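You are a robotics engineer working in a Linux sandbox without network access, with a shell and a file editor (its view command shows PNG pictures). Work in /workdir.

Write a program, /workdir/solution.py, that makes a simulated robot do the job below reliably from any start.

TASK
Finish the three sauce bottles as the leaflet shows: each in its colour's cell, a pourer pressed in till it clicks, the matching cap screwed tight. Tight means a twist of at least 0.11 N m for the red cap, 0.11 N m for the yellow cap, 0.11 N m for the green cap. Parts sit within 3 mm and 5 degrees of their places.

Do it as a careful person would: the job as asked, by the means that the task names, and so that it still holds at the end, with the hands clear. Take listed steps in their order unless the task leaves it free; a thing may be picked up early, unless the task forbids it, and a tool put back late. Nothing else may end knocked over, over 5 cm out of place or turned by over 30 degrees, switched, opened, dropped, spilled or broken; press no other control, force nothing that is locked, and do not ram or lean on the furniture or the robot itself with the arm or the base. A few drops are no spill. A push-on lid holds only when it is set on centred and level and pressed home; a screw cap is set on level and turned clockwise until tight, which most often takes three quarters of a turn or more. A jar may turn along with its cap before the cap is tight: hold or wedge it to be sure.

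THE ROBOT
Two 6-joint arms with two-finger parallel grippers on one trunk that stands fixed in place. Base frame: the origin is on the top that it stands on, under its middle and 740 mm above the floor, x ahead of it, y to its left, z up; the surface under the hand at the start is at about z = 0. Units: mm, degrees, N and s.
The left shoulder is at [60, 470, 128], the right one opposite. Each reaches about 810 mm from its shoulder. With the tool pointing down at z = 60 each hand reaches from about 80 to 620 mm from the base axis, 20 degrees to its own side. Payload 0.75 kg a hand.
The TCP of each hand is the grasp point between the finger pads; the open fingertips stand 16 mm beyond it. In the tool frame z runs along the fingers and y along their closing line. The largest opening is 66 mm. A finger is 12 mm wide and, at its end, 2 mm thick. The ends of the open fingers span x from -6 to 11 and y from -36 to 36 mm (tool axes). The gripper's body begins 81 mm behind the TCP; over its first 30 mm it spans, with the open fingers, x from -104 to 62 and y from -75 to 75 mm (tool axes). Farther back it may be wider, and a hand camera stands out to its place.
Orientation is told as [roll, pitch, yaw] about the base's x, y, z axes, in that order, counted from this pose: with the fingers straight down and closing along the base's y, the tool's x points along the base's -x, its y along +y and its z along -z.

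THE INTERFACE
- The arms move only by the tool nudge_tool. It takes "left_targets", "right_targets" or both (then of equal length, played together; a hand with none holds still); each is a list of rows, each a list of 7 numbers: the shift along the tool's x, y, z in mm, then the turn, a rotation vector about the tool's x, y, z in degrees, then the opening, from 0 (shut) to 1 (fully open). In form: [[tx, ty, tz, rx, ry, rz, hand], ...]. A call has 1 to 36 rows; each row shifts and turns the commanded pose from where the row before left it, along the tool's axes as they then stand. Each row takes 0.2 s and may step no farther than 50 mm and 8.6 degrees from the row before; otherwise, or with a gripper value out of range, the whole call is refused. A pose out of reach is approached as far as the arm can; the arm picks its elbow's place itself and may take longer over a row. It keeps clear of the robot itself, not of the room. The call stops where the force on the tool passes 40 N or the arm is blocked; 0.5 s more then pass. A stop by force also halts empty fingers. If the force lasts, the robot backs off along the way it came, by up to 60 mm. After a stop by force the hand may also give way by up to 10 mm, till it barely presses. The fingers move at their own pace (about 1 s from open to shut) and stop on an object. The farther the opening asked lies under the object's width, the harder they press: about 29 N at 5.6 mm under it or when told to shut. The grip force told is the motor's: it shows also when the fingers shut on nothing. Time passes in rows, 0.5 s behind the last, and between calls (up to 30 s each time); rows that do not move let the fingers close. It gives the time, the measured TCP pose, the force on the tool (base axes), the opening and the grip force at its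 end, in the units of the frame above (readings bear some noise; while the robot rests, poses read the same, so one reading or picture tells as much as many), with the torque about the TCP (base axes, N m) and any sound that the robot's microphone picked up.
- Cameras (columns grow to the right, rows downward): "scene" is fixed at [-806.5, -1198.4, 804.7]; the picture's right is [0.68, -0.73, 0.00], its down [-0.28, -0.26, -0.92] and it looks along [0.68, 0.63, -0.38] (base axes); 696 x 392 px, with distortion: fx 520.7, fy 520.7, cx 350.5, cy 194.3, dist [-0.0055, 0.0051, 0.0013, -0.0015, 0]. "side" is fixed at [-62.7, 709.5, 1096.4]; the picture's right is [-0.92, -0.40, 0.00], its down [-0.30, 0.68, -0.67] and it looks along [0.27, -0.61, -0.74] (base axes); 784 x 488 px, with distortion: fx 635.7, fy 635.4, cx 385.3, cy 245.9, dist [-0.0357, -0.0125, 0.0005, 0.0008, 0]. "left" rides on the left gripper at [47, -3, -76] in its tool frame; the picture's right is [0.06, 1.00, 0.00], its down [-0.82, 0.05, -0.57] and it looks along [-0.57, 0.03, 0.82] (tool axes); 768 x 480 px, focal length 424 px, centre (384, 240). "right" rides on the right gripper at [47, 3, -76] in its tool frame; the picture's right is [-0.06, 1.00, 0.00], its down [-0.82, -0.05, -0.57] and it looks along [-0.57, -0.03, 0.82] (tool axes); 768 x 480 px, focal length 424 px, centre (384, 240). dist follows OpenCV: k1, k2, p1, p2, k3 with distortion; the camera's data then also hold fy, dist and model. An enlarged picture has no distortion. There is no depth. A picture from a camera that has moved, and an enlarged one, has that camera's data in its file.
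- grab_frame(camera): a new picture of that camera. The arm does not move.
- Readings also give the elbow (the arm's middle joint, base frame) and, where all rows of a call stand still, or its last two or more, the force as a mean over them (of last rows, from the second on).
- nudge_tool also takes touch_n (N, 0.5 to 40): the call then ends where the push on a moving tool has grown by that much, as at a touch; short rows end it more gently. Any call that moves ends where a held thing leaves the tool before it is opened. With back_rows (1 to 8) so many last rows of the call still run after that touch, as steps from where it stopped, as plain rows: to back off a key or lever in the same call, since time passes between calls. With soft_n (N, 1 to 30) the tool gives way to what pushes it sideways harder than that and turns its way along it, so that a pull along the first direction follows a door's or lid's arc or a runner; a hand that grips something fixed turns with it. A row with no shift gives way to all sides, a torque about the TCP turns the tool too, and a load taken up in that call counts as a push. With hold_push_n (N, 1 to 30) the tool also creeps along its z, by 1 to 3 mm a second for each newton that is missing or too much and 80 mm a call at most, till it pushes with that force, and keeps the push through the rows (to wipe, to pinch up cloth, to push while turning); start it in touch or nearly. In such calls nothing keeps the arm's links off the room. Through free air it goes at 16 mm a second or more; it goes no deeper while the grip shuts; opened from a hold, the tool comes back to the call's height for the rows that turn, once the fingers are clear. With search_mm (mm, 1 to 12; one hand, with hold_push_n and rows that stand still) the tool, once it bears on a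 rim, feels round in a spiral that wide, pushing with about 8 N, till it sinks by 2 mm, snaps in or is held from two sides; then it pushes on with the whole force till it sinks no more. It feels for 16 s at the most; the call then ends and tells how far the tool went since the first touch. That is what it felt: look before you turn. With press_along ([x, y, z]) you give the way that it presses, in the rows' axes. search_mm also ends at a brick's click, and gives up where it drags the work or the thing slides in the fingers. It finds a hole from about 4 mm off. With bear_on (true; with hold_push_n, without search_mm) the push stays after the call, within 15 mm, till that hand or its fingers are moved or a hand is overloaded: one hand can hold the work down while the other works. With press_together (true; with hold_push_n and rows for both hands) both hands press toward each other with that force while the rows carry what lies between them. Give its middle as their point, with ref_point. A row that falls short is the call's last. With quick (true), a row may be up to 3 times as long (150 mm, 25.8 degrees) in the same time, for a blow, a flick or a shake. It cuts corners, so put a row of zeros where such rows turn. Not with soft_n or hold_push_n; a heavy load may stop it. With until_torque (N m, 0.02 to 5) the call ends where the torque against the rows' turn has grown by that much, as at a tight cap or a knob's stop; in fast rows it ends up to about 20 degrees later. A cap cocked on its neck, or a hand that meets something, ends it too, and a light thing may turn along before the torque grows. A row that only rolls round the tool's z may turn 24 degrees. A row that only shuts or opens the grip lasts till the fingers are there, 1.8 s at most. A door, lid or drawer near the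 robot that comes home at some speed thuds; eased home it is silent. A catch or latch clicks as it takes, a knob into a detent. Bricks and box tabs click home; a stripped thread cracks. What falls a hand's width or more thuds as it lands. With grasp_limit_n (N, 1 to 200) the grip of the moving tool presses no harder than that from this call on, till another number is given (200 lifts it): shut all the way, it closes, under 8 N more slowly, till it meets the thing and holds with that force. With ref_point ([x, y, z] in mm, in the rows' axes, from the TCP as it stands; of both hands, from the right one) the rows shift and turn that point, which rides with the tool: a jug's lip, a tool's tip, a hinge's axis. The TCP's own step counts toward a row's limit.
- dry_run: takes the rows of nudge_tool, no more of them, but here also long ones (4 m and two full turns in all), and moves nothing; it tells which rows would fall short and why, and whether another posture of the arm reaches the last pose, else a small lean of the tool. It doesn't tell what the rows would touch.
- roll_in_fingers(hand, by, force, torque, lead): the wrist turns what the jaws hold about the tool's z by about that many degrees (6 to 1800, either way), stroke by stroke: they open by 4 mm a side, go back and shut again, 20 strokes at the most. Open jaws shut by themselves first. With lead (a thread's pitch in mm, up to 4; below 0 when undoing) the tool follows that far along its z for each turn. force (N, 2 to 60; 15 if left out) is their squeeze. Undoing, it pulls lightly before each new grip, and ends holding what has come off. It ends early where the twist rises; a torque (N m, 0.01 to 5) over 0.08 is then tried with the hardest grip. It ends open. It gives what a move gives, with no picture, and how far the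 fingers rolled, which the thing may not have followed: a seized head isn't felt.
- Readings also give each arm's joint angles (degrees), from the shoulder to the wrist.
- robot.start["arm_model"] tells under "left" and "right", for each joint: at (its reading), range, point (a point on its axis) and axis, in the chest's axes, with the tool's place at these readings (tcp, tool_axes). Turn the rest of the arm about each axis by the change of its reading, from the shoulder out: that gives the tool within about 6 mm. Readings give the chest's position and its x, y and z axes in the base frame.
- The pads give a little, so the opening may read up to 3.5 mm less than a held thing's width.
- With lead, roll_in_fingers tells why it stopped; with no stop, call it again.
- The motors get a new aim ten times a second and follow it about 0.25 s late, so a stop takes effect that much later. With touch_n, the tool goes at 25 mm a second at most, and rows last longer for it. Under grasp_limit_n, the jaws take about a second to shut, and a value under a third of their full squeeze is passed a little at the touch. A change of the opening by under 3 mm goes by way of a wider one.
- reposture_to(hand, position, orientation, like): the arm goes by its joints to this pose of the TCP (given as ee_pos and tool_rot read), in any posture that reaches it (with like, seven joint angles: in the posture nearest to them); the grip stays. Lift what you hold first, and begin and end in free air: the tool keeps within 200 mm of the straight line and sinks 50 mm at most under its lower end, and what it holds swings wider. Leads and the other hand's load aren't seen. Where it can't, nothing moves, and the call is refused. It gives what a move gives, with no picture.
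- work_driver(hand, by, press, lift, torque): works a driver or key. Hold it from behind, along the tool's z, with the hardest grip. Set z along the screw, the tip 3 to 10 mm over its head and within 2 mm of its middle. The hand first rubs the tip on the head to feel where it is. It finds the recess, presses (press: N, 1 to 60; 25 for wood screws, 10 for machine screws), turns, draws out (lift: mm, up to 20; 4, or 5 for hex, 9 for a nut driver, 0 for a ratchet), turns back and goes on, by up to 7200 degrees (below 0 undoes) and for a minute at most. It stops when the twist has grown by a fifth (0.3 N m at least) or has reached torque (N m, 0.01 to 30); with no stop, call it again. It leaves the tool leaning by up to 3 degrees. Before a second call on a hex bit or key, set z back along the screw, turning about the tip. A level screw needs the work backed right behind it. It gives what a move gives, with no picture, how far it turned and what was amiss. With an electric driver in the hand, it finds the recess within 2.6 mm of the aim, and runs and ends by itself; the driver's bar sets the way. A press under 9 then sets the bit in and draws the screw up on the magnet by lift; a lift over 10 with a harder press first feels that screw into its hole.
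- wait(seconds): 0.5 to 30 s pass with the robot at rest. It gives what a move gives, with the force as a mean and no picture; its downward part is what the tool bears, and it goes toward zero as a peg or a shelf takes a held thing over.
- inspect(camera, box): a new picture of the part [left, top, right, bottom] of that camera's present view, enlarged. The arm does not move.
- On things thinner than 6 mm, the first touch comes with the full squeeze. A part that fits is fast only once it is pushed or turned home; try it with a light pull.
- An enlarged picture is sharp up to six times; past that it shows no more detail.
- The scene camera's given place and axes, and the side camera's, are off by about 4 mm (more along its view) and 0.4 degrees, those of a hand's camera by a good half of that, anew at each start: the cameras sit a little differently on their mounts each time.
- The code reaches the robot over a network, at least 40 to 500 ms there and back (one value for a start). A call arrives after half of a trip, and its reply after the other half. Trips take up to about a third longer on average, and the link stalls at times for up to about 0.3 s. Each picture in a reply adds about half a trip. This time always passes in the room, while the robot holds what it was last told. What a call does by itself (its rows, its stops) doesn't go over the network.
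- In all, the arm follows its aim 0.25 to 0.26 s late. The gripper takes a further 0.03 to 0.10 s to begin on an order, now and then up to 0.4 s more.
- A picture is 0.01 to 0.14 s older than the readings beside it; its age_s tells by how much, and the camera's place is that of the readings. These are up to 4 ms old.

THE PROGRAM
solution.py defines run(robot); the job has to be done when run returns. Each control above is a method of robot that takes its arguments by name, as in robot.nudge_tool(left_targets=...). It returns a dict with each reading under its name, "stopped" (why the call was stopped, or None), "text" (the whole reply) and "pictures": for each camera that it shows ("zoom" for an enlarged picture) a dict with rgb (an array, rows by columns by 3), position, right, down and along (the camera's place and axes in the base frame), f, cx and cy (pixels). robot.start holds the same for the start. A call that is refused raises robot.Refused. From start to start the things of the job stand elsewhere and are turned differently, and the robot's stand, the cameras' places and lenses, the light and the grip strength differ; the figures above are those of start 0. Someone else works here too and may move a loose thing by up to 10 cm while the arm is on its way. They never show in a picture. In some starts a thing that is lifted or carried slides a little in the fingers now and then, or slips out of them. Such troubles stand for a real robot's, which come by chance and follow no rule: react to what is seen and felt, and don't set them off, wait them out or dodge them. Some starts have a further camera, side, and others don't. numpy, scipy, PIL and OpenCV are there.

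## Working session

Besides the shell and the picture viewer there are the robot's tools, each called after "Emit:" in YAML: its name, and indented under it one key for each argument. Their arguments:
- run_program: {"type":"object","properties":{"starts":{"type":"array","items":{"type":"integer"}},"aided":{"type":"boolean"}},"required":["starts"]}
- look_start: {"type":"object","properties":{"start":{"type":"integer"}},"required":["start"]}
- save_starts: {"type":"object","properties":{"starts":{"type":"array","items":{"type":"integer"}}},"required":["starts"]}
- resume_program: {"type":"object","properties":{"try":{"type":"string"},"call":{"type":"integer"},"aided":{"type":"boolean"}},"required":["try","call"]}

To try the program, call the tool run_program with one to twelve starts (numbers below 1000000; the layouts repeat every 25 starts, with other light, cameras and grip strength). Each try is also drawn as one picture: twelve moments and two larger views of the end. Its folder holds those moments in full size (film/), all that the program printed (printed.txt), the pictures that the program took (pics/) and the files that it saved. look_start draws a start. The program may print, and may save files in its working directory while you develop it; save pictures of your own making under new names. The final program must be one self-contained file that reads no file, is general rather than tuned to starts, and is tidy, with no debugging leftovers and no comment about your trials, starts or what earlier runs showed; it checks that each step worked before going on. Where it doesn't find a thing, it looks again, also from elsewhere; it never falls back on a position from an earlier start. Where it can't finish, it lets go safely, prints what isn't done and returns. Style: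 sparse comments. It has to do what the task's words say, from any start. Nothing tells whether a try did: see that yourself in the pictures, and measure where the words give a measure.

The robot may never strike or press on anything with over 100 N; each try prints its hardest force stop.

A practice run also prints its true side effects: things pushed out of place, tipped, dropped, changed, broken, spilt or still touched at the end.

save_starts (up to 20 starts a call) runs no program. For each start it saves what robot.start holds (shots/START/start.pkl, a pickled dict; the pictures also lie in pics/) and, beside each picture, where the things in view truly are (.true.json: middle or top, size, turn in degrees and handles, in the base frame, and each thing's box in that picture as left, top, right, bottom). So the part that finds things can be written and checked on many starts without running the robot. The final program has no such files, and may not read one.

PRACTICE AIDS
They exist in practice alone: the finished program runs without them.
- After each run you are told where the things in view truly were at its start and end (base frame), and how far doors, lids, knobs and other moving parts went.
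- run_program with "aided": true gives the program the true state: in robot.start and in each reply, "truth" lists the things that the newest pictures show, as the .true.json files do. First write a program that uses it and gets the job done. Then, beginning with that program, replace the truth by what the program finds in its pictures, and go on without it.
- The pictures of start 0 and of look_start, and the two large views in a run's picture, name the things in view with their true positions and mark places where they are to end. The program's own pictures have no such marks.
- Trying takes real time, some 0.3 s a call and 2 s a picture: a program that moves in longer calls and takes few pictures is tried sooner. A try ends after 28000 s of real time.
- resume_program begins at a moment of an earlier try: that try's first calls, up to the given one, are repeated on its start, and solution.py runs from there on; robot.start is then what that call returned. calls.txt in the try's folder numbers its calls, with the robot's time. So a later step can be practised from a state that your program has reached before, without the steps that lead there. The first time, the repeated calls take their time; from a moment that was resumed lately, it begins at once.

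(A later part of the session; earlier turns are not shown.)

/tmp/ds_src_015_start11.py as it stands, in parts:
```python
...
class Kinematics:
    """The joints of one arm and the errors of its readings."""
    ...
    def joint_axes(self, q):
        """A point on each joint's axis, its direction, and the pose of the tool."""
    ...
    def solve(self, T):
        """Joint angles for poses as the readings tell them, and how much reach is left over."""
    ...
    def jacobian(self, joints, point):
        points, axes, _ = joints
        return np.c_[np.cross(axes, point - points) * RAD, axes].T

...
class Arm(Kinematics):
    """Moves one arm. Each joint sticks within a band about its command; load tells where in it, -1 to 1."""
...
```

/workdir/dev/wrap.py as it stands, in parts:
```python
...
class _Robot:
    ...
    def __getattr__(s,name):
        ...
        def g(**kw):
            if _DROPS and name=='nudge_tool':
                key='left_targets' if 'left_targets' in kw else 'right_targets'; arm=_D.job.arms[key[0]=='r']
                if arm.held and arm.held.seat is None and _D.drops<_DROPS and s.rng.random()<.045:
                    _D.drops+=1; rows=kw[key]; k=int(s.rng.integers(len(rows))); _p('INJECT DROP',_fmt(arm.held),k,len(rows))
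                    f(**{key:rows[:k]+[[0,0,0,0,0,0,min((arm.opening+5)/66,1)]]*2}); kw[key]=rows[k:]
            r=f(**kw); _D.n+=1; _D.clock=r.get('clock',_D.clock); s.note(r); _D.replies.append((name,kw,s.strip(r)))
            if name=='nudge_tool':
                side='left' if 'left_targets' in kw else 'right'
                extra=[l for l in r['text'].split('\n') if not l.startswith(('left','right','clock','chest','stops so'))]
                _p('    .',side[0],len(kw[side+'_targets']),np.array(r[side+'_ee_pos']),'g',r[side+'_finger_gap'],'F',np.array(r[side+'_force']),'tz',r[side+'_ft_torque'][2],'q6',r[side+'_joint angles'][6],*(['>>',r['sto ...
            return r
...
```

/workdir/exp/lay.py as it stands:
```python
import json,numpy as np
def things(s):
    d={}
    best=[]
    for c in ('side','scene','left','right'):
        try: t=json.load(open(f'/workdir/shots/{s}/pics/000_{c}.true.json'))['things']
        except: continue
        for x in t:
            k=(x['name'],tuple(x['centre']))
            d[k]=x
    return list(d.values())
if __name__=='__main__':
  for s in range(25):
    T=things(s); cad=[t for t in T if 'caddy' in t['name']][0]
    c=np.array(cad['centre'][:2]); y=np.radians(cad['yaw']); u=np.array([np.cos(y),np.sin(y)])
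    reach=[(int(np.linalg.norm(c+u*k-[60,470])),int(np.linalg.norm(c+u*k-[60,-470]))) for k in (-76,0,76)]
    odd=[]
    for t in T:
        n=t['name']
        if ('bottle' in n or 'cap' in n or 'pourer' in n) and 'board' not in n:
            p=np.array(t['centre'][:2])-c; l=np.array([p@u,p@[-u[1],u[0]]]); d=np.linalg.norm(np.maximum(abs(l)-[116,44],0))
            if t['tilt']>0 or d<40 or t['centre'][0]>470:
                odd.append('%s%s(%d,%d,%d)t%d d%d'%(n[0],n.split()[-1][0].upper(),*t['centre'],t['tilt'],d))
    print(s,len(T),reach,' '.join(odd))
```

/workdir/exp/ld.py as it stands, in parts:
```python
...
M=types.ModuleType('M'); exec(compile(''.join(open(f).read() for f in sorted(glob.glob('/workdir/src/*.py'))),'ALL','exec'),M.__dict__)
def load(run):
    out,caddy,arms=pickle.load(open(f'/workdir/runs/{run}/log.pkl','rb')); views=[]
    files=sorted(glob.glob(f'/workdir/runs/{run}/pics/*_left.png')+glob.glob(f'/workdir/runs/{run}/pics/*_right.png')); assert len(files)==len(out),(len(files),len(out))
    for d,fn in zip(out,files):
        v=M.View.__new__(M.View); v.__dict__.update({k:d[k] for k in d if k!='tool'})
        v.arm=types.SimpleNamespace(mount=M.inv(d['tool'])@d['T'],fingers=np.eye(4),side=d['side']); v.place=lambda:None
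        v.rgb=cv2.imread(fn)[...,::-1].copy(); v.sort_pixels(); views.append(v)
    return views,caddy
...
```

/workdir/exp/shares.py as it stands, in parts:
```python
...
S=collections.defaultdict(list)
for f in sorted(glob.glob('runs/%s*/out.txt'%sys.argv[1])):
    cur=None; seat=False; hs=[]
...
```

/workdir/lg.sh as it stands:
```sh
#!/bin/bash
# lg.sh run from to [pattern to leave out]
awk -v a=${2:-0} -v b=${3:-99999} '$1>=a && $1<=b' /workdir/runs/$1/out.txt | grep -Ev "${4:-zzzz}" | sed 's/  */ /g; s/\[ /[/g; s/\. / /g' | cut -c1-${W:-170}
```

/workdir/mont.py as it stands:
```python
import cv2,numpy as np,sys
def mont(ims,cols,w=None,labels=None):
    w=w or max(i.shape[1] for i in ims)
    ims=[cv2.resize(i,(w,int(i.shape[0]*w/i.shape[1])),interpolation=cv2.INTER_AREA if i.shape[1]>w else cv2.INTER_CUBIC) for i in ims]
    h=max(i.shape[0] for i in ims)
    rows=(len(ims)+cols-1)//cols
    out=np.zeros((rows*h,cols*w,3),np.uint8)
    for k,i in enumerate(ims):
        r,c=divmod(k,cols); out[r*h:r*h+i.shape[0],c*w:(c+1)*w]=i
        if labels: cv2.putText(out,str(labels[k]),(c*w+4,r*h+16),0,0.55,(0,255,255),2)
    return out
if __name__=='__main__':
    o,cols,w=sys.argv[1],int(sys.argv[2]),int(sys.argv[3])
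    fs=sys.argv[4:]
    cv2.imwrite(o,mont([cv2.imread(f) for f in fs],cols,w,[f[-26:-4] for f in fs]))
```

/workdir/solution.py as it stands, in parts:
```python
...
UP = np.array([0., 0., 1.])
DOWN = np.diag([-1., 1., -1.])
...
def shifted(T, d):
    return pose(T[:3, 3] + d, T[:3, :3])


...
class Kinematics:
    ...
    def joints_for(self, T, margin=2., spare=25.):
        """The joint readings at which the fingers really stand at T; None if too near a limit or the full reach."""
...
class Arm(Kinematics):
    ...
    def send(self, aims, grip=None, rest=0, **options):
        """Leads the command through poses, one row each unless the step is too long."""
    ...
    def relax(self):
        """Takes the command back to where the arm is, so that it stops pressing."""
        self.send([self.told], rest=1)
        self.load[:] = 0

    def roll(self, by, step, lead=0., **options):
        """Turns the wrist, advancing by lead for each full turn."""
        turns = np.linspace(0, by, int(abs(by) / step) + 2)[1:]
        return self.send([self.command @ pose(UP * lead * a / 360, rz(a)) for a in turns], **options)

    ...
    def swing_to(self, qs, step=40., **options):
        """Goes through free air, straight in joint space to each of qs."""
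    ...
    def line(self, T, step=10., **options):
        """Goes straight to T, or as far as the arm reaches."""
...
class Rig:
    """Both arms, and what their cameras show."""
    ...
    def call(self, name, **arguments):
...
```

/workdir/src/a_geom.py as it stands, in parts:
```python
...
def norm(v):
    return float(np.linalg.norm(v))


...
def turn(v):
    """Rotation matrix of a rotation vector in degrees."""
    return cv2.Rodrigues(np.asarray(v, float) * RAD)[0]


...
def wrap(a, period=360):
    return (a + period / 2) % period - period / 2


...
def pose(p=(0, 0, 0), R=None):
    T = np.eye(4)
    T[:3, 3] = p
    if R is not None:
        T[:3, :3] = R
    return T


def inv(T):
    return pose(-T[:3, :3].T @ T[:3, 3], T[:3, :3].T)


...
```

```bash
cd /workdir && ls runs/018_start50/z022* runs/018_start50/z023* runs/018_start50/z025*; W=200 ./lg.sh 018_start59 325 352 "caddy"; python3 - <<'EOF'
import pickle
R=pickle.load(open('/workdir/runs/018_start59/replies.pkl','rb'))
for n in (352,354,355,363):
    name,kw,r=R[n]; import numpy as np
    rows=np.array(kw['right_targets']); print(n,rows[:,:6].sum(0).round(2),r['text'][:60].replace('\n',' | '),[l for l in r['text'].split('\n') if not l.startswith(('left','right','clock','chest'))], r['right_joint angles'])
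EOF
```

```text
runs/018_start50/z0220_best.jpg
runs/018_start50/z0222_pourer.jpg
runs/018_start50/z0235_best.jpg
runs/018_start50/z0237_pourer.jpg
runs/018_start50/z0251_best.jpg
runs/018_start50/z0253_pourer.jpg
runs/018_start50/z0258_held.jpg
runs/018_start50/z0259_held.jpg
 325 699  l 12 [235.9 439.6 278.8] g 65.7 F [8.8 -2.8 6.4] tz 0.04 q6 14.4
 326 703  r 18 [399.6 -280.3 128 ] g 66.1 F [1.8 0.6 6 ] tz -0.18 q6 -73.1
 328 707  r 10 [451.9 -270.2 128.2] g 66.1 F [-15.1 -5.4 -3.8] tz -0.04 q6 -153.8
 330 715  r 34 [410.8 -249.7 131.8] g 66.1 F [11.8 5.8 -0.1] tz 0.02 q6 91.3
 331 715 best cap ('0.84', array([-0.1, 0.2, 0.9, 0.6, -0.6, 2.1]), 'T[420.5 -275.6 11.9] z[0 -0 100.]')
 331 715 hollow 327 0.00 T[420.6 -275.7 46.9] z[-0 0 -100.]
 331 715 hollow 329 0.02 T[420.6 -275.7 46.9] z[-0 0 -100.]
 331 715 hollow 331 -0.01 T[420.6 -275.7 46.9] z[-0 0 -100.]
 331 715 < examine [v327 v329 v331] 
 331 715 < choose [right hold(slant 0 w 31 [0 0 28.7]) T[420.6 -275.7 40.6] z[-0 0 -100.]] 
 331 715 > take right ycap[421 -276 29.] t0 hold(slant 0 w 31 [0 0 28.7]) T[420.6 -275.7 40.6] z[-0 0 -100.] [v327 v329 v331]
 332 719  r 13 [423.4 -270.4 85.8] g 46.8 F [1 2.1 5.4] tz 0.03 q6 3.4
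 333 719 fit cap 4 share 0.84 last 0.78 [-0.1 -0.4 0.4 -0.1 0 1.2]
 334 722  r 7 [422.8 -270.2 76.5] g 46.8 F [-1.7 -0.4 2.2] tz -0.05 q6 3.8
 335 724  r 7 [424 -271.6 74.5] g 46.8 F [-1.2 -0.1 3.9] tz 0.0 q6 3.6
 335 724 settle 2 [0.3 -0.1 -1.3 0.2 -0.1 -0.1]
 336 726  r 7 [423.2 -270.4 44.1] g 46.8 F [2.6 0.8 5.6] tz 0.01 q6 4.0
 337 728  r 3 [422.7 -270.6 41.9] g 29.5 F [3.4 1.6 7.3] tz -0.02 q6 3.8
 337 728 > lift right
 338 730 truth yellow cap [426.0, -272.0, 58.0] 83.0 0
 338 730  r 7 [423.3 -270.5 72.7] g 29.5 F [0.1 -0.5 -7.8] tz -0.04 q6 3.8
 339 730 hold T[-0.6 -0.2 29.9] z[0 -0 -100.] share 0.68 [-0.5 -0.2 -1.2 -0.1 -0.2 0 ]
 339 730 < lift v339 
 339 730 > enter right T[249.1 8.3 138.7] z[0 0 -100.]
 339 730 > line_up right T[249.1 8.3 138.7] z[0 0 -100.]
 340 730 hold T[-0.6 -0.2 29.8] z[0 -0 -100.] share 0.69 [-0 0 -0.1 -0.1 -0 -0 ]
 341 740 truth yellow cap [235.0, 33.0, 215.0] -88.0 7
 341 740  r 27 [233.3 32.7 235.8] g 29.5 F [-7.8 -24.5 -12.4] tz -0.05 q6 -142.6
 342 740 hold T[0.2 -0.1 31.7] z[-0 -0 -100.] share 0.65 [0.9 0.1 1.8 0.1 0.3 -0.1]
 342 740 top pourer share 1.00 [-0.3 -0.2 0 ]
 342 740 < sight_place T[248.7 8.9 108.8] z[0 -0 100.] 
 343 744 truth yellow cap [276.0, -51.0, 180.0] -87.0 2
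 343 744  r 4 [274.7 -49.3 200.4] g 29.5 F [9.5 19.8 5.8] tz -0.03 q6 -152.1
 344 744 hold T[0.4 -0 31.9] z[-0 0 -100.] share 0.64 [0.2 0.1 0.2 0 0.1 -0 ]
 344 744 top pourer share 1.00 [-0.6 -0.1 0 ]
 344 744 < sight_place T[248.5 8.9 108.8] z[0 0 100.] 
 345 746 truth yellow cap [252.0, 10.0, 169.0] -87.0 2
 345 746  r 3 [250.8 11.7 189.7] g 29.5 F [-8.2 -21.3 -8.9] tz 0.03 q6 -146.6
 346 748 truth yellow cap [250.0, 12.0, 152.0] -87.0 4
 346 748  r 7 [248.7 13.5 175.6] g 29.5 F [-0.7 -3.2 2 ] tz 0.02 q6 -146.1
 347 751 truth yellow cap [253.0, 12.0, 152.0] -87.0 3
 347 751  r 7 [251.2 13.4 176.4] g 29.5 F [-3.7 -10.9 -3.3] tz 0.04 q6 -146.1
 348 753  r 7 [251.5 13 177.3] g 29.5 F [-4.3 -12.7 -3.5] tz 0.01 q6 -146.4
 349 755 truth yellow cap [252.0, 10.0, 154.0] -87.0 4
 349 755  r 7 [250.2 11.7 177.6] g 29.5 F [1.4 3.4 5.8] tz -0.02 q6 -146.4
 349 755 settle 4 [-0.1 -0.8 0.5 0.2 -0 -0.1]
 350 755 hold T[1.3 -0 33.6] z[-1 0 -100.] share 0.61 [0.8 -0 1.6 0 0.3 0 ]
 350 755 < line_up T[248.1 8.7 142.4] z[0 0 -100.] cpu 5
 351 760 truth yellow cap [253.0, 12.0, 132.0] -87.0 0
 351 760  r 17 [251.7 14.3 155.7] g 29.5 F [6.3 11.7 20.3] tz 0.02 q6 -146.3
 351 760 < lower 9.84 
 351 760 < enter T[248.1 8.7 142.4] z[0 0 -100.] cpu 5
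 351 760 > fasten right T[248.1 8.7 142.4] z[0 0 -100.]
 351 760 > screw right
 351 760 > stroke right
 351 760 < stroke [-165 165.] 
 352 766  r 21 [251.1 12.6 154.6] g 29.6 F [-2 -5.5 10.1] tz 0.08 q6 -47.0
352 [ -0.     0.     0.92  -0.    -0.   100.  ] clock: 766.1 | left_ee_pos: [232.3, 440.4, 278.4] | left_tool_ro [] [67.5, 33.1, 0.0, 55.5, 2.1, 89.9, -47.0]
354 [ 0.   -0.    0.84 -0.   -0.   91.59] clock: 775.7 | left_ee_pos: [232.2, 440.4, 278.5] | left_tool_ro [] [67.7, 33.2, 0.0, 55.8, 2.2, 89.3, 144.7]
355 [  1.31  -0.41 -20.32  -1.31   1.22  -0.85] clock: 776.9 | left_ee_pos: [232.2, 440.4, 278.5] | left_tool_ro [] [67.9, 33.2, 0.0, 55.1, 2.0, 90.1, 144.8]
363 [-0.14 -0.36 -6.06 -0.02 -0.3  -0.68] clock: 806.3 | left_ee_pos: [232.1, 440.1, 278.7] | left_tool_ro [] [67.9, 33.3, 0.0, 53.7, 2.0, 91.5, 134.3]
```

```bash
cd /workdir/exp && cat > cm.py <<'EOF'
from ld import *
from scipy.spatial.transform import Rotation
np.set_printoptions(precision=1)
def track(run,side):
    R=pickle.load(open(f'/workdir/runs/{run}/replies.pkl','rb')); st=R[0][2]; K=M.Kinematics(side,st)
    told=lambda r:M.pose(r[side+'_ee_pos'],Rotation.from_euler('xyz',r[side+'_tool_rot'],degrees=True).as_matrix()@M.DOWN)
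    C=told(st)
    for n,(name,kw,r) in enumerate(R):
        if name!='nudge_tool' or side+'_targets' not in kw: continue
        for row in kw[side+'_targets']: C=C@M.pose(row[:3],M.turn(row[3:6]))
        T=told(r); short=r['stopped'] or 'out of reach' in r['text']
        yield n,C,T,M.wrap(K.solve(C)[0]-K.solve(T)[0]),K.solve(T)[0],bool(short),r,kw
        if short: C=T
if __name__=='__main__':
    for n,C,T,d,q,short,r,kw in track(sys.argv[1],sys.argv[2]):
        if int(sys.argv[3])<=n<=int(sys.argv[4]): print(n,(C-T)[:3,3],d,q.round(),'SHORT' if short else '')
EOF
python3 cm.py 018_start59 right 300 402
```

```text
326 [-0.6 -0.2 -8. ] [ 0.2  1.   0.3 -0.5 -0.2 -0.1] [ 37.  -2. 116. -21.  49. -73.] 
328 [ 1.4 -0.3 -3.1] [ 0.1  0.6 -0.3 -0.5  0.   0.2] [  26.   17.   86.    3.   76. -154.] 
330 [-3.3  1.2  7.9] [ 0.6 -1.5  0.5 -0.4 -0.1  0.7] [31. 12. 93.  3. 74. 91.] 
332 [-2.5 -1.2 -5.7] [ 0.3  0.5  0.5 -0.6 -0.1  0.6] [28. 15. 98.  2. 67.  4.] 
334 [-3.  -0.2 -6.4] [ 0.4  0.5  0.6 -0.4 -0.4  0.5] [28. 16. 99.  2. 65.  4.] 
335 [-3.4  0.  -5.1] [ 0.5  0.4  0.4 -0.6  0.1  0.6] [28. 16. 99.  2. 64.  4.] 
336 [-3.  -1.3 -7.4] [ 0.2  0.7  0.5 -0.5 -0.2  0.1] [ 28.  19. 101.   2.  59.   4.] 
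337 [-2.5 -1.1 -5.2] [ 0.2  0.5  0.4 -0.5 -0.1  0.4] [ 28.  19. 102.   2.  59.   4.] 
338 [ 2.   0.2 12.8] [ 0.1 -1.7 -0.1 -0.6  0.1  0.4] [28. 16. 99.  2. 64.  4.] 
341 [-3.5  1.3 -1.4] [ 0.2  0.4 -0.5  0.5  0.4 -0. ] [  71.   37.   33.    1.  104. -142.] 
343 [-2.4 -1.5 12.8] [-0.  -1.5 -0.1  0.5  0.2  0. ] [  62.   22.   65.    2.   91. -152.] 
345 [-2.3  2.6 -2.3] [ 0.2  0.6 -0.6  0.4  0.2  0.4] [  68.   34.   47.    2.   97. -147.] 
346 [-1.9  1.  -4.9] [-0.   0.6 -0.   0.6  0.1  0.2] [  68.   33.   51.    2.   94. -146.] 
347 [-2.8  0.1 -4.2] [0.  0.3 0.3 0.6 0.1 0. ] [  68.   34.   50.    2.   95. -146.] 
348 [-3.7 -0.1 -4.6] [ 0.2  0.2  0.6  0.6 -0.   0.1] [  67.   34.   50.    2.   95. -146.] 
349 [-3.2  0.9 -5. ] [ 0.2  0.6 -0.1  0.6  0.4  0.1] [  68.   33.   51.    2.   94. -146.] 
351 [ -4.9  -0.9 -13.9] [ 0.2  0.4  1.9  0.7 -1.1 -0. ] [  68.   33.   55.    2.   90. -146.] 
352 [ -4.4   0.9 -13.7] [ 0.2  0.6  1.6  0.7 -1.3  0.7] [ 68.  33.  56.   2.  90. -47.] 
353 [ -2.5  -0.6 -13.1] [-0.   0.6  1.4  0.7 -0.9  0.4] [68. 33. 56.  2. 89. 53.] 
354 [ -3.   -0.8 -12.8] [-0.   0.5  1.6  0.8 -1.   0.5] [ 68.  33.  56.   2.  89. 145.] 
355 [-2.1  0.4  4.1] [ 0.  -0.8  0.7  0.5 -0.6 -0.1] [ 68.  33.  55.   2.  90. 145.] 
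356 [-2.1  0.   3.4] [ 0.  -0.8  0.8  0.5 -0.6  0.1] [ 68.  33.  55.   2.  90. 145.] 
357 [-2.3 -1.2  0.7] [ 0.  -0.9  1.4  0.5 -0.9 -0.2] [  68.   33.   55.    2.   90. -141.] 
358 [-2.4 -0.7  2.3] [ 0.  -0.9  1.1  0.5 -0.7 -0.5] [  68.   33.   55.    2.   90. -164.] 
359 [-2.5 -0.8  2.3] [-0.  -0.9  1.1  0.6 -0.7 -0. ] [  68.   33.   55.    2.   90. -165.] 
360 [-2.9  0.5  0.3] [ 0.1 -0.8  1.4  0.5 -1.3  0.4] [ 68.  33.  55.   2.  91. -65.] 
361 [-3.7  0.7  1. ] [ 0.1 -0.8  1.3  0.7 -1.2  0.8] [68. 33. 55.  2. 90. 34.] 
362 [-2.7  0.4  1.5] [ 0.1 -1.   1.4  0.6 -1.3  0.5] [ 68.  33.  55.   2.  90. 135.] 
363 [-2.8  0.3  0.9] [ 0.2 -0.8  1.3  0.4 -1.1  0.1] [ 68.  33.  54.   2.  91. 134.] 
364 [-2.6 -0.1  0.1] [ 0.1 -0.9  1.6  0.4 -1.3  0.1] [ 68.  33.  54.   2.  92. 134.] 
365 [-2.1 -0.9  0.4] [-0.  -0.9  1.5  0.5 -1.  -0.1] [  68.   33.   54.    2.   91. -149.] 
366 [-1.9 -0.8  0.5] [-0.  -0.9  1.4  0.5 -1.  -0.3] [  68.   33.   54.    2.   91. -165.] 
367 [-2.2 -0.7  0.4] [ 0.  -0.9  1.4  0.5 -1.1  0.1] [  68.   33.   54.    2.   91. -165.] 
368 [-2.6 -0.1 -2.4] [ 0.  -0.9  2.   0.6 -1.7  0.5] [ 68.  33.  53.   2.  92. -66.] 
369 [-4.4  6.7 -1.6] [ 0.3 -0.9  1.9  1.2 -3.3 46.8] [ 68.  33.  54.   1.  93. -12.] SHORT
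370 [-0.5  0.5  0.1] [-0.   0.1 -0.2  0.2  0.1  0.1] [ 68.  33.  54.   1.  93. -12.] 
371 [-0.5  0.4  0.2] [ 0.   0.2 -0.3  0.1  0.3  0.2] [ 68.  33.  54.   1.  93. -12.] 
372 [-0.5  2.3 -4.5] [ 0.3  1.4 -1.5 -0.3  1.   0.4] [ 68.  35.  44.   1. 101. -12.] 
373 [-5.3  4.3  3.8] [ 3.3 -0.9 -0.3 -1.4  0.6  3.8] [  9. -33. 110.   4. 103.   8.] 
381 [ 0.9  1.8 -4.3] [ 0.1  1.3 -1.5 -0.4  0.9  0.3] [68. 37. 44.  1. 99. -4.] 
383 [-0.4  1.1 -8.2] [ 0.1  1.3 -0.7 -0.2  0.6  0.2] [68. 35. 48.  2. 97. -4.] 
384 [ 0.2  0.5 -9.1] [ 0.   1.2 -0.4  0.   0.4  0.2] [68. 35. 47.  2. 97. -4.] 
385 [ 2.1 -1.7 12.5] [-0.2 -1.5  0.2 -0.2 -0.   0.4] [68. 35. 56.  3. 89. -5.] 
386 [ 2.  -1.6 12.5] [-0.2 -1.4 -0.  -0.2  0.2  0.4] [67. 35. 56.  3. 88. -5.] 
387 [ 2.6 -1.9 11.5] [-0.2 -1.3  0.1 -0.3  0.  97.5] [68. 35. 56.  3. 88. -2.] SHORT
388 [-0.1  0.   0.1] [-0.   0.1 -0.2  0.1  0.2  0.8] [68. 35. 56.  3. 88. -1.] 
389 [ 0.5  0.2 -0.3] [-0.   0.1 -0.1 -0.1  0.   0.6] [68. 35. 56.  3. 88.  1.] 
390 [ 0.2  0.  -0.3] [-0.   0.1 -0.1  0.   0.1  1. ] [68. 35. 56.  3. 88.  2.] 
391 [ 0.3  0.  -0.2] [-0.   0.  -0.  -0.1 -0.   1.6] [68. 35. 56.  3. 88.  3.] 
392 [ 0.3 -0.1 -0.1] [-0.   0.1 -0.1 -0.1  0.1  1.6] [68. 35. 56.  3. 88.  4.] 
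393 [ 0.4 -0.1 -0.1] [-0.   0.1 -0.1 -0.1  0.1  1.4] [68. 35. 56.  3. 88.  6.] 
394 [ 0.4 -0.1 -0.1] [-0.   0.  -0.1 -0.1  0.   1.4] [68. 35. 56.  3. 88.  7.] 
395 [ 0.4 -0.2 -0.2] [-0.  -0.   0.1 -0.1 -0.1  1.5] [68. 35. 56.  3. 88.  9.] 
396 [ 0.4 -0.2 -0.2] [ 0.  -0.   0.1 -0.2 -0.1  1.5] [68. 35. 56.  3. 88. 10.] 
397 [ 0.4 -0.3 -0.2] [-0.1 -0.1  0.1  0.  -0.1  2.1] [68. 35. 56.  3. 88. 11.] 
398 [-0.2 -0.2  0.3] [ 0.  -0.1  0.1 -0.  -0.   0.1] [68. 35. 56.  3. 88. 11.] 
399 [0.2 0.1 0.2] [-0.   0.  -0.1 -0.   0.   0.3] [68. 35. 56.  3. 88. 11.] 
400 [ 0.7  1.3 -4.3] [-0.   0.7 -0.4 -0.   0.1  0.4] [67. 36. 46.  3. 97. 11.] 
401 [-0.9  0.3 13.3] [ 0.2 -0.8 -1.3 -0.2  0.4  0.5] [ 67.  30.  46.   2. 103.  -3.] 
```

```bash
cd /workdir/exp && cat > sc.py <<'EOF'
from cm import *
for d in sorted(glob.glob('/workdir/runs/'+sys.argv[1])):
    run=d.split('/')[-1]; L=[l.split() for l in open(d+'/out.txt')]
    spans=[]
    for l in L:
        if l[2:4]==['>','screw']: a=int(l[0]); side=l[4]
        if len(l)>3 and l[2] in '<!' and l[3]=='screw': spans.append((a,int(l[0]),side))
    for a,b,side in spans:
        tr={x[0]:x for x in track(run,side)}; s=''
        for n in range(a,b+1):
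            if n not in tr: continue
            _,C,T,dq,q,short,r,kw=tr[n]; rows=np.array(kw[side+'_targets'])
            if n==a: z0=T[2,3]; s+='q%s z%.0f lag%.0f:'%(q[:3].round().astype(int),z0,(C-T)[2,3]); continue
            if len(rows)==2 and r[side+'_finger_gap']<33: s+=' R(%.0f)%+.0f'%(-rows[:,2].sum(),T[2,3]-z0)
            elif len(rows)==3 and abs(rows[:,5].sum())<.01: s+=' G%+.0f'%(T[2,3]-z0)
            elif abs(rows[:,5].sum())>30 and rows[:,5].sum()>0: s+=' %+.0f'%(T[2,3]-z0)+('!' if short else '')
        print(run[2:].replace('_start','s'),a,side[0],s)
EOF
python3 sc.py '018*'
```

```text
8s50 388 r q[68 40 46] z140 lag16: +4 +4 +6 R(-3)+6 G+8 +7 +9 +6 R(3)+7 G+10 +10 +10!
8s50 471 l q[-50  46  35] z141 lag-7: -1 -2 -3 R(11)-3 G-4 -2 -2 +0 R(6)-0 G+4 +5 +5!
8s50 524 r q[61 46 33] z148 lag-12: -2 -3 R(14)-3 G+1 +3 +0 +3 R(9)+7 G+10 +12 +8 +8!
8s51 385 l q[-58   9  96] z139 lag-17: -1 -2 -3 R(10)-3 G-2 -2 -2 -3 R(3)-1 G+0 +0
8s51 469 l q[-50  19  82] z136 lag-23: -1 -2 -4 R(14)-4 G-4 -4 -4 -4 R(2)-4 G-2 -2 -2!
8s51 552 l q[-68   2 104] z138 lag-14: -1 -3 -4 R(13)-2 G+1 +0 +0 -0 R(7)+3 G+7 +7
8s52 348 r q[ 63  -2 110] z138 lag-12: -1 -2 -2 R(17)+1 G+3 +3 +3 +3 R(8)+8 G+11 +11 +11!
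8s52 407 r q[68 26 70] z138 lag-11: -1 -2 -3 R(11)-2 G+0 -0 -1 -2 R(4)+2 G+4 +3 +3!
8s52 507 r q[66 12 92] z138 lag-14: -1 -2 -3 R(7)-3 G-2 -3 -3 -3 R(3)-1 G-0 -1
8s53 398 r q[59 40 47] z139 lag12: +2 +2 +1 R(-9)+0 G-0 -1 -2 -3 R(-1)-1 G-2 -3 -3!
8s53 462 r q[54 24 74] z138 lag-16: -1 -2 -3 R(15)-3 G-4 -3 -3 -4 R(3)-3 G-2 -1 -2!
8s53 541 l q[-56  24  73] z139 lag-17: -1 -2 -3 R(18)-3 G+0 +0 +1 +0 R(6)+3 G+7 +6 +6!
8s55 382 r q[58 15 87] z139 lag-12: -1 -2 -4 R(11)-4 G-4 -4 -4 -4 R(3)-3 G-1 -2 -1!
8s55 490 r q[68  9 95] z141 lag-11: -1 -2 -3 R(10)-4 G-2 -2 -2 -3 R(3)-2 G+0 +0 +0!
8s55 543 r q[50 23 74] z146 lag-11: -1 -2 -4 R(10)-3 G-0 -1 -1 -2 R(4)-0 G+3 +2 +2!
8s56 314 l q[-54  14  88] z138 lag-13: -1 -2 -2 R(14)-0 G+1 +1 +0 +0 R(5)+4 G+7 +6 +6!
8s56 402 l q[-59  28  67] z140 lag-15: -1 -2 -3 R(18)-3 G-3 -2 -3 -3 R(3)-3 G-0 +0 +0!
8s56 491 l q[-47   4 103] z138 lag-14: -1 -2 -3 R(14)-2 G-0 -1 -1 -1 R(5)-1 G+4 +4 +4!
8s57 352 r q[58 21 78] z142 lag-13: -1 -2 -3 R(11)-3 G-1 -2 -2 -4 R(2)+0 G+1 +0 -0!
8s57 410 r q[62 36 53] z141 lag-4: -1 -2 -2 R(5)-0 G-1 -2 -3 -2 R(3)+3 G+3 +3 +2!
8s57 491 r q[52  9 96] z140 lag-16: -1 -2 -3 R(15)+1 G+2 +0 +1 +1 R(7)+5 G+8 +6!
8s58 317 l q[-68  23  76] z138 lag-12: -1 -2 -4 R(16)-4 G-3 -3 -4 -3 R(3)-3 G-2 -0 -0!
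8s58 372 r q[64 47 33] z139 lag-8: -1 -3 -4 R(7)-4 G-2 -4 -4 -5 R(1)-4 G-12 -9 -11!
8s58 417 l q[-60  29  67] z133 lag-8: +0!
8s58 482 l q[-53  39  48] z137 lag-18: -1 -2 -3 R(21)+0 G+2 +1 +4 -0 R(5)+7 G+9 +9 +8!
8s59 351 r q[68 33 55] z156 lag-14: -1 -3 -4 R(20)-0 G+2 +3 +1 -0 R(6)+6 G+7 +9 +7!
8s59 386 r q[67 35 56] z133 lag12: +0!
8s59 431 r q[66 17 82] z148 lag-15: -1 -2 -3 R(15)-3 G-2 -3 -1 -2 R(4)-2 G+1 +1 +1!
8s59 510 l q[-64  16  85] z140 lag-9: -1 -2 -3 R(7)-3 G-5 -5 -6 -7 R(-1)-7 G-6 -6 -6!
8s61 309 r q[58 26 70] z144 lag-14: -1 -2 -3 R(16)-3 G-0 -1 -1 -1 R(4)-1 G+4 +4 +3!
8s61 362 r q[63 43 40] z140 lag-14: -1 -2 -4 R(13)-1 G+1 -1 -0 -2 R(4)+4 G+5 +4 +3! +4!
8s61 449 l q[-55  20  80] z138 lag-13: -1 -3 -4 R(16)-4 G-2 -2 -2 -2 R(5)-1 G+2 +2 +2!
8s62 376 r q[40 17 84] z137 lag-11: -1 -2 -3 R(16)-2 G-2 -1 -1 -0 R(5)-0 G+3 +4 +4!
8s62 430 r q[48 25 72] z139 lag-14: -1 -2 -3 R(13)-3 G-3 -4 -4 -4 R(2)-4 G-1 -1 -2!
8s62 488 r q[55 36 52] z143 lag-8: -1 -2 -3 R(9)-3 G-3 -1 -4 -4 R(2)-4 G+1 +1 +1!
8s63 321 r q[68 37 51] z138 lag2: -1 -1 -2 R(9)+2 G+5 +5 +4 +4 R(8)+12 G+13 +13 +12!
8s63 379 r q[60 28 66] z139 lag-15: -1 -2 -3 R(15)-3 G-0 -0 +0 +0 R(6)+1 G+5 +6 +6!
8s63 458 l q[-69  14  88] z141 lag-12: -1 -2 -3 R(17)-2 G+2 +2 +2 +2 R(8)+6 G+9 +9 +9!
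```

```bash
cd /workdir/exp && cat > sd.py <<'EOF'
from cm import *
out=[]
for d in sorted(glob.glob('/workdir/runs/01[5-8]*')):
    run=d.split('/')[-1]
    try: L=[l.split() for l in open(d+'/out.txt')]; R=pickle.load(open(d+'/replies.pkl','rb'))
    except Exception: continue
    spans=[]
    for l in L:
        if l[2:3]==['settle']: k=int(l[0])
        if l[2:4]==['>','screw']: a=int(l[0]); side=l[4]; k0=k
        if len(l)>3 and l[2] in '<!' and l[3]=='screw': spans.append((k0,a,int(l[0]),side))
    for k,a,b,side in spans:
        K=M.Kinematics(side,R[0][2]); tr={x[0]:x for x in track(run,side)}
        if k not in tr: continue
        _,C,T,dq,q,short,r,kw=tr[k]; J=K.joint_axes(q)
        rate=np.linalg.solve(K.jacobian(J,J[2][:3,3]),np.r_[-M.UP,0,0,0]); sense=np.where(rate<-.01,-1.,1.); sense[1]=1
        slack=M.Arm.slack(K,q); B=K.joint_axes(q+sense*slack)[2]; D=M.inv(C)@B; res=[]; pure=[]
        for n in range(k+1,b+1):
            if n not in tr: continue
            _,C,T,dq,q2,short,r,kw=tr[n]; rows=np.array(kw[side+'_targets'])
            if short: break
            if len(rows)==3 and abs(rows[:,5].sum())<.01 and n>a: res.append((T-C@D)[:3,3]); pure.append((T-C)[2,3])
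        if res:
            exact=any(x[5] for x in tr.values() if x[0]<k)
            out.append((q[2],res[0][2],res[-1][2],pure[0],exact,M.norm(res[0][:2]),M.norm(res[-1][:2])))
o=np.array(out); np.set_printoptions(precision=1)
print(len(o)); 
for name,m in(('all',o[:,0]>0),('q3<50',o[:,0]<50),('50-80',(o[:,0]>=50)&(o[:,0]<80)),('>80',o[:,0]>=80),('exact',o[:,4]>0),('inexact',o[:,4]==0)):
    print(name,m.sum(),'res1',np.percentile(o[m,1],[0,10,50,90,100]),'res2',np.percentile(o[m,2],[0,10,50,90,100]),'pure',np.percentile(o[m,3],[0,10,50,90,100]),'xy',np.percentile(o[m,6],[50,90,100]))
EOF
python3 sd.py
```

```text
102
all 102 res1 [ 0.3  1.9  5.1  9.6 14.1] res2 [ 2.8  4.   7.9 12.4 23.7] pure [-26.5  -5.    0.8   5.4  47.9] xy [1.  2.  9.4]
q3<50 28 res1 [ 2.   3.2  8.1 13.3 14.1] res2 [ 5.4  6.  10.2 13.3 15.6] pure [-14.5  -5.2   0.5   4.8  16.2] xy [1.1 2.3 8.6]
50-80 45 res1 [ 0.8  2.4  5.1  8.7 12.3] res2 [ 2.9  4.1  7.5 11.8 23.7] pure [-6.3 -4.5  1.2  4.1 47.9] xy [0.9 1.9 9.4]
>80 29 res1 [0.3 1.1 4.3 8.2 9.2] res2 [ 2.8  3.4  6.5 10.5 11.6] pure [-26.5  -4.4   0.7   7.2  20.3] xy [1.2 1.9 3. ]
exact 56 res1 [ 0.3  2.   5.2  9.5 13.5] res2 [ 3.3  4.   8.1 12.9 23.7] pure [-5.8 -2.8  1.9  5.2 20.3] xy [1.  1.8 9.4]
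inexact 46 res1 [ 0.8  1.8  4.8  9.6 14.1] res2 [ 2.8  3.9  6.9 11.9 13.3] pure [-26.5  -6.2  -0.4   4.8  47.9] xy [1.1 2.  8.6]
```

```bash
cd /workdir/exp && python3 cm.py 018_start63 right 366 394; python3 cm.py 018_start52 right 398 422
```

```text
366 [-3.  -4.3 -4.1] [ 0.4  0.9  0.4 -1.   0.2  1.2] [ 42. -17. 151.  -1.  48.   2.] 
367 [3.1 1.  3.9] [ 0.3 -0.  -0.9 -0.8  0.8  0.9] [ 42. -23. 148.  -1.  56.   3.] 
370 [-0.7  2.7 -4.8] [ 0.2  1.1 -0.9  0.   0.5 -0. ] [  64.   35.   41.   -2.  108. -152.] 
372 [-2.5 -0.2  9.8] [ 0.1 -1.1 -0.1  0.3  0.1  0.2] [  66.   33.   48.   -1.  100. -151.] 
374 [-0.8 -2.4  8.5] [-0.1 -1.4  0.6  0.2 -0.2 -0.4] [  60.   29.   57.   -1.   95. -156.] 
375 [-1.4  0.4 -9.7] [ 0.2  1.1  0.2 -0.1  0.1  0. ] [  60.   28.   62.   -1.   92. -157.] 
376 [-0.9  0.8 -8.5] [ 0.1  0.9  0.1  0.1 -0.   0.3] [  60.   29.   61.   -1.   92. -157.] 
377 [-1.6  0.7 -8.1] [ 0.2  1.  -0.1  0.1  0.3  0.1] [  60.   29.   61.   -1.   92. -157.] 
379 [ -1.5  -0.5 -14.6] [ 0.   1.5  0.3  0.2 -0.  -0.1] [  60.   28.   66.   -1.   87. -157.] 
380 [ -1.5  -0.4 -14.7] [ 0.1  1.5  0.4  0.2 -0.1  0.3] [ 60.  28.  66.  -1.  87. -57.] 
381 [ -1.2  -0.5 -14.9] [-0.   1.4  0.5  0.2 -0.3  0.2] [60. 29. 66. -1. 87. 43.] 
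382 [ -1.   -1.  -14.8] [-0.   1.2  0.8  0.2 -0.5  0.6] [ 60.  29.  66.  -1.  87. 143.] 
383 [0. 0. 0.] [ 0.  -0.   0.1 -0.1 -0.1 -0.1] [ 60.  29.  66.  -1.  87. 143.] 
384 [ 0.   0.1 -0.1] [ 0.  -0.   0.1 -0.1 -0.1 -0.1] [ 60.  29.  66.  -1.  87. 143.] 
385 [ 0.7  0.8 -1.7] [-0.   0.   0.2  0.  -0.6 -0.1] [  60.   29.   66.   -1.   87. -141.] 
386 [ 0.7  0.7 -1.9] [-0.   0.1  0.2  0.  -0.5 -0.1] [  60.   29.   66.   -1.   87. -165.] 
387 [ 0.6  0.6 -2.1] [-0.   0.1  0.3  0.  -0.6  0. ] [  60.   29.   66.   -1.   87. -165.] 
388 [ 0.9 -0.2 -3.4] [-0.   0.1  0.6 -0.2 -0.7  1. ] [ 60.  29.  66.  -1.  87. -66.] 
389 [-0.3  0.6 -4.8] [ 0.1  0.1  0.8 -0.1 -1.   1. ] [60. 29. 66. -1. 87. 34.] 
390 [ 0.1 -0.1 -5.6] [-0.  -0.   1.1  0.  -1.3  1. ] [ 60.  29.  66.  -1.  87. 134.] 
391 [-0.3  0.6 -0.5] [ 0.1 -0.   0.1  0.  -0.2  0.1] [ 60.  29.  66.  -1.  88. 134.] 
392 [-0.3  0.6 -0.3] [ 0.1 -0.   0.1  0.  -0.2  0.1] [ 60.  29.  66.  -1.  88. 134.] 
393 [ 0.   0.4 -4.2] [ 0.1  0.1  0.7 -0.1 -0.9  0.2] [  60.   29.   65.   -1.   88. -149.] 
394 [ 0.   0.4 -4.3] [ 0.   0.1  0.6 -0.  -0.8  0.3] [  60.   29.   65.   -1.   88. -165.] 
399 [-1.4  0.9 -0.9] [ 0.3 -0.1  0.3 -0.2 -0.3  0.2] [  65.   23.   59.   -1.   99. -159.] 
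401 [ 0.1 -4.2 11.3] [-0.4 -2.1  1.   0.4 -0.6 -0.1] [  64.   20.   69.   -1.   91. -161.] 
403 [-1.4  0.8 -0.9] [ 0.1  0.1 -0.1  0.2  0.   0.3] [  67.   26.   63.   -0.   92. -157.] 
404 [-2.6 -0.9 -4.5] [ 0.2  0.2  0.5  0.1 -0.   0.4] [  67.   26.   66.   -0.   89. -157.] 
405 [-2.2 -0.9 -5.5] [ 0.1  0.2  0.8  0.2 -0.3  0.4] [  68.   26.   66.   -0.   90. -157.] 
407 [ -0.5  -2.9 -11.3] [-0.2  0.4  1.6  0.4 -1.1  0.2] [  68.   26.   70.   -0.   84. -157.] 
408 [ -0.3  -3.1 -11.2] [-0.2  0.6  1.2  0.2 -0.6  0.5] [ 68.  26.  71.  -0.  84. -57.] 
409 [ -1.4  -2.9 -11.5] [-0.1  0.5  1.3  0.3 -0.7  0.8] [68. 26. 71. -0. 84. 42.] 
410 [ -0.7  -3.  -11. ] [-0.1  0.6  1.2  0.2 -0.6  0.8] [ 68.  26.  71.  -0.  83. 142.] 
411 [ 0.2  0.4 -0.7] [ 0.   0.   0.1 -0.  -0.3  0.2] [ 68.  26.  71.  -0.  84. 142.] 
412 [ 0.3 -0.  -3.3] [-0.   0.   0.6 -0.  -0.8  0.2] [ 68.  26.  70.  -0.  84. 142.] 
413 [-0.1 -0.7 -3.5] [-0.  -0.2  0.9 -0.  -0.9 -0.2] [  68.   26.   70.   -0.   84. -141.] 
414 [-0.2 -0.7 -3.5] [ 0.  -0.1  0.9 -0.  -0.9 -0.1] [  68.   26.   70.   -0.   84. -165.] 
415 [-0.2 -0.8 -3.5] [-0.  -0.2  0.9 -0.  -0.9  0.2] [  68.   26.   70.   -0.   84. -165.] 
416 [-1.1  0.3 -3.5] [ 0.  -0.2  1.   0.2 -1.2  0.6] [ 68.  26.  70.  -0.  84. -65.] 
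417 [-0.2  0.1 -4. ] [-0.1 -0.2  1.1  0.3 -1.3  0.8] [68. 26. 70. -0. 84. 34.] 
418 [ 0.3 -0.  -4.1] [-0.1 -0.2  1.2  0.1 -1.4  0.7] [ 68.  26.  70.  -0.  84. 135.] 
419 [-0.1 -0.1 -4. ] [-0.  -0.1  0.9  0.1 -1.   0.1] [ 68.  27.  69.  -0.  85. 134.] 
420 [ 0.1 -0.2 -3.2] [-0.1 -0.1  0.8  0.1 -0.9  0. ] [ 68.  27.  69.  -0.  85. 134.] 
421 [-0.1 -1.2 -5.8] [-0.1 -0.2  1.4  0.  -1.2  0.2] [  68.   27.   69.   -0.   86. -149.] 
422 [-0.2 -1.3 -5.9] [-0.  -0.2  1.5  0.  -1.3 -0.1] [  68.   27.   69.   -0.   86. -165.] 
```

```bash
cd /workdir && cat > dev/roll.py <<'EOF'


def run(robot):
    np.set_printoptions(precision=1, suppress=True)
    rig = Rig(robot); arm = rig.arms[1]
    def log(what): print('%-10s'%what, (arm.told-arm.command)[:3,3], 'z %.1f'%arm.told[2,3], (arm.aim-arm.q), int(arm.q[5]))
    arm.swing_to([arm.joints_for(pose([280,-60,260],DOWN))], rest=1); log('there')
    arm.line(shifted(arm.tool,-UP*40),3,rest=1); log('down')
    r=arm.roll(30,5,until_torque=.02); log('stop %s'%bool(r['stopped']))
    rig.call('wait',seconds=10); log('wait')
    for a in (140,-165,140,-165,0):
        arm.roll(a-arm.q[5],8); log('roll')
    rig.call('wait',seconds=10); log('wait')
    for a in (140,-165,0):
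        arm.roll(a-arm.q[5],5,until_torque=.5); log('roll tq')
    arm.send([shifted(arm.command,-UP*15)],rest=2); log('down15')
    for a in (140,-165,0):
        arm.roll(a-arm.q[5],8); log('roll')
    arm.relax(); log('relax')
    for a in (140,-165,0):
        arm.roll(a-arm.q[5],8); log('roll')
    arm.send([shifted(arm.command,UP*15)],rest=2); log('up15')
    for a in (140,-165,0):
        arm.roll(a-arm.q[5],8); log('roll')
EOF
cat src/*.py dev/roll.py > solution.py
```

```text
(no output)
```

Emit:
run_program:
  starts: [50]
  aided: true

```text
start 50: the program ran to its end; ended at 138 s after 30 calls; force stops 1, the hardest at 40 N; side effects: none; picture: runs/019_start50/film.png
truly, at the start (base frame, mm): marble caddy middle [340.0, 35.0, 23.0], turned -179.0 degrees; red sauce bottle middle [374.0, 193.0, 66.0], turned 134.0 degrees; yellow sauce bottle middle [513.0, 222.0, 56.0], turned 130.0 degrees; green sauce bottle middle [192.0, 73.0, 21.0], turned -118.0 degrees; white pourer middle [175.0, -244.0, 12.0], turned -118.0 degrees; red cap middle [203.0, -117.0, 18.0], turned 59.0 degrees; white pourer middle [452.0, -410.0, 9.0], turned 175.0 degrees; yellow cap middle [380.0, -322.0, 28.0], turned -70.0 degrees; white pourer middle [400.0, -39.0, 12.0], turned 168.0 degrees; green cap middle [314.0, -196.0, 22.0], turned -114.0 degrees; bottle board middle [322.0, 208.0, 5.0], turned -89.0 degrees; cap board middle [340.0, -290.0, 10.0], turned -90.0 degrees; pepper sauce leaflet middle [612.0, -36.0, 133.0], turned -91.0 degrees
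truly, at the end (base frame, mm): marble caddy middle [340.0, 35.0, 23.0], turned -179.0 degrees; red sauce bottle middle [374.0, 193.0, 66.0], turned 134.0 degrees; yellow sauce bottle middle [513.0, 222.0, 56.0], turned 130.0 degrees; green sauce bottle middle [192.0, 73.0, 21.0], turned -118.0 degrees; white pourer middle [175.0, -244.0, 12.0], turned -118.0 degrees; red cap middle [203.0, -117.0, 18.0], turned 59.0 degrees; white pourer middle [452.0, -410.0, 9.0], turned 175.0 degrees; yellow cap middle [380.0, -322.0, 28.0], turned -70.0 degrees; white pourer middle [400.0, -39.0, 12.0], turned 168.0 degrees; green cap middle [314.0, -196.0, 22.0], turned -114.0 degrees; bottle board middle [322.0, 208.0, 5.0], turned -89.0 degrees; cap board middle [340.0, -290.0, 10.0], turned -90.0 degrees; pepper sauce leaflet middle [612.0, -36.0, 133.0], turned -91.0 degrees; red napkin middle [351.0, 509.0, 13.0]
there      [ 1.1 -3.4  2.5] z 255.4 [ 0.2  0.6 -0.4  0.2 -0.1  0.4] 61
down       [  1.2   1.1 -11.4] z 215.6 [-0.1 -1.4  0.   0.5 -0.2  0.1] 61
stop False [  0.9   1.6 -11.4] z 215.6 [-0.1 -1.4 -0.   0.3 -0.1  0.4] 91
wait       [ 0.5  1.5 -9.5] z 217.5 [-0.2 -1.1 -0.1  0.4 -0.  -0. ] 91
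roll       [-0.1  2.  -9. ] z 218.0 [-0.2 -1.1 -0.   0.1 -0.   0.3] 139
roll       [0. 0. 0.] z 223.3 [0. 0. 0. 0. 0. 0.] -18
roll       [ 1.1 -0.8  0.2] z 223.5 [ 0.1 -0.1  0.1  0.3 -0.2  0.3] 139
roll       [ 1.5 -1.1  0.5] z 223.8 [ 0.1 -0.1  0.3  0.3 -0.3 -0.7] -164
roll       [ 1.1 -1.  -0.4] z 222.9 [ 0.1 -0.1  0.   0.3 -0.1  0.1] 0
wait       [ 1.6 -1.7 -1.1] z 222.2 [ 0.2 -0.  -0.2  0.3 -0.1  0. ] 0
roll tq    [ 1.6 -1.5 -0.3] z 223.0 [ 0.1 -0.   0.   0.3 -0.2 -0.1] 140
roll tq    [ 0.9 -0.8  0.9] z 224.2 [ 0.1 -0.1  0.3  0.2 -0.4 -0.6] -164
roll tq    [ 0.8 -0.5 -0.7] z 222.6 [ 0.1 -0.  -0.1  0.1  0.   0.1] 0
down15     [ 2.2 -0.1 -1. ] z 207.3 [ 0.2 -0.3  0.2  0.1 -0.  -0.4] 0
roll       [ 2.3 -0.6 -1.1] z 207.2 [ 0.2 -0.3  0.2  0.2 -0.1  0. ] 139
roll       [ 2.  -1.4  1.8] z 210.1 [ 0.2 -0.   0.4  0.2 -0.4 -0.8] -164
roll       [-3.   1.7  1.3] z 209.6 [-0.4  0.   0.2 -0.  -0.2  0.9] -1
relax      [ 2.8 -2.4  0.1] z 209.7 [ 0.4  0.1 -0.1  0.2 -0.1 -0.9] 0
roll       [ 2.3 -1.5  0.3] z 209.9 [ 0.2 -0.   0.1  0.2 -0.1  0.2] 138
roll       [ 2.4 -1.6  2.5] z 212.1 [ 0.2  0.2  0.2  0.3 -0.2 -0.4] -164
roll       [ 0.5 -0.4  2.7] z 212.3 [ 0.   0.1  0.3  0.1 -0.3  0.6] 0
up15       [ 0.7 -1.8  3.6] z 228.2 [ 0.1  0.4  0.   0.2 -0.2  0. ] 0
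roll       [ 0.9 -1.6  3.8] z 228.4 [ 0.1  0.3  0.2  0.2 -0.3  0.2] 139
roll       [ 1.7 -1.7  1.2] z 225.8 [ 0.2  0.2 -0.1  0.3 -0.  -0.5] -164
roll       [ 1.6 -2.1  2.1] z 226.7 [ 0.1  0.2  0.1  0.4 -0.3  0.4] 0
```

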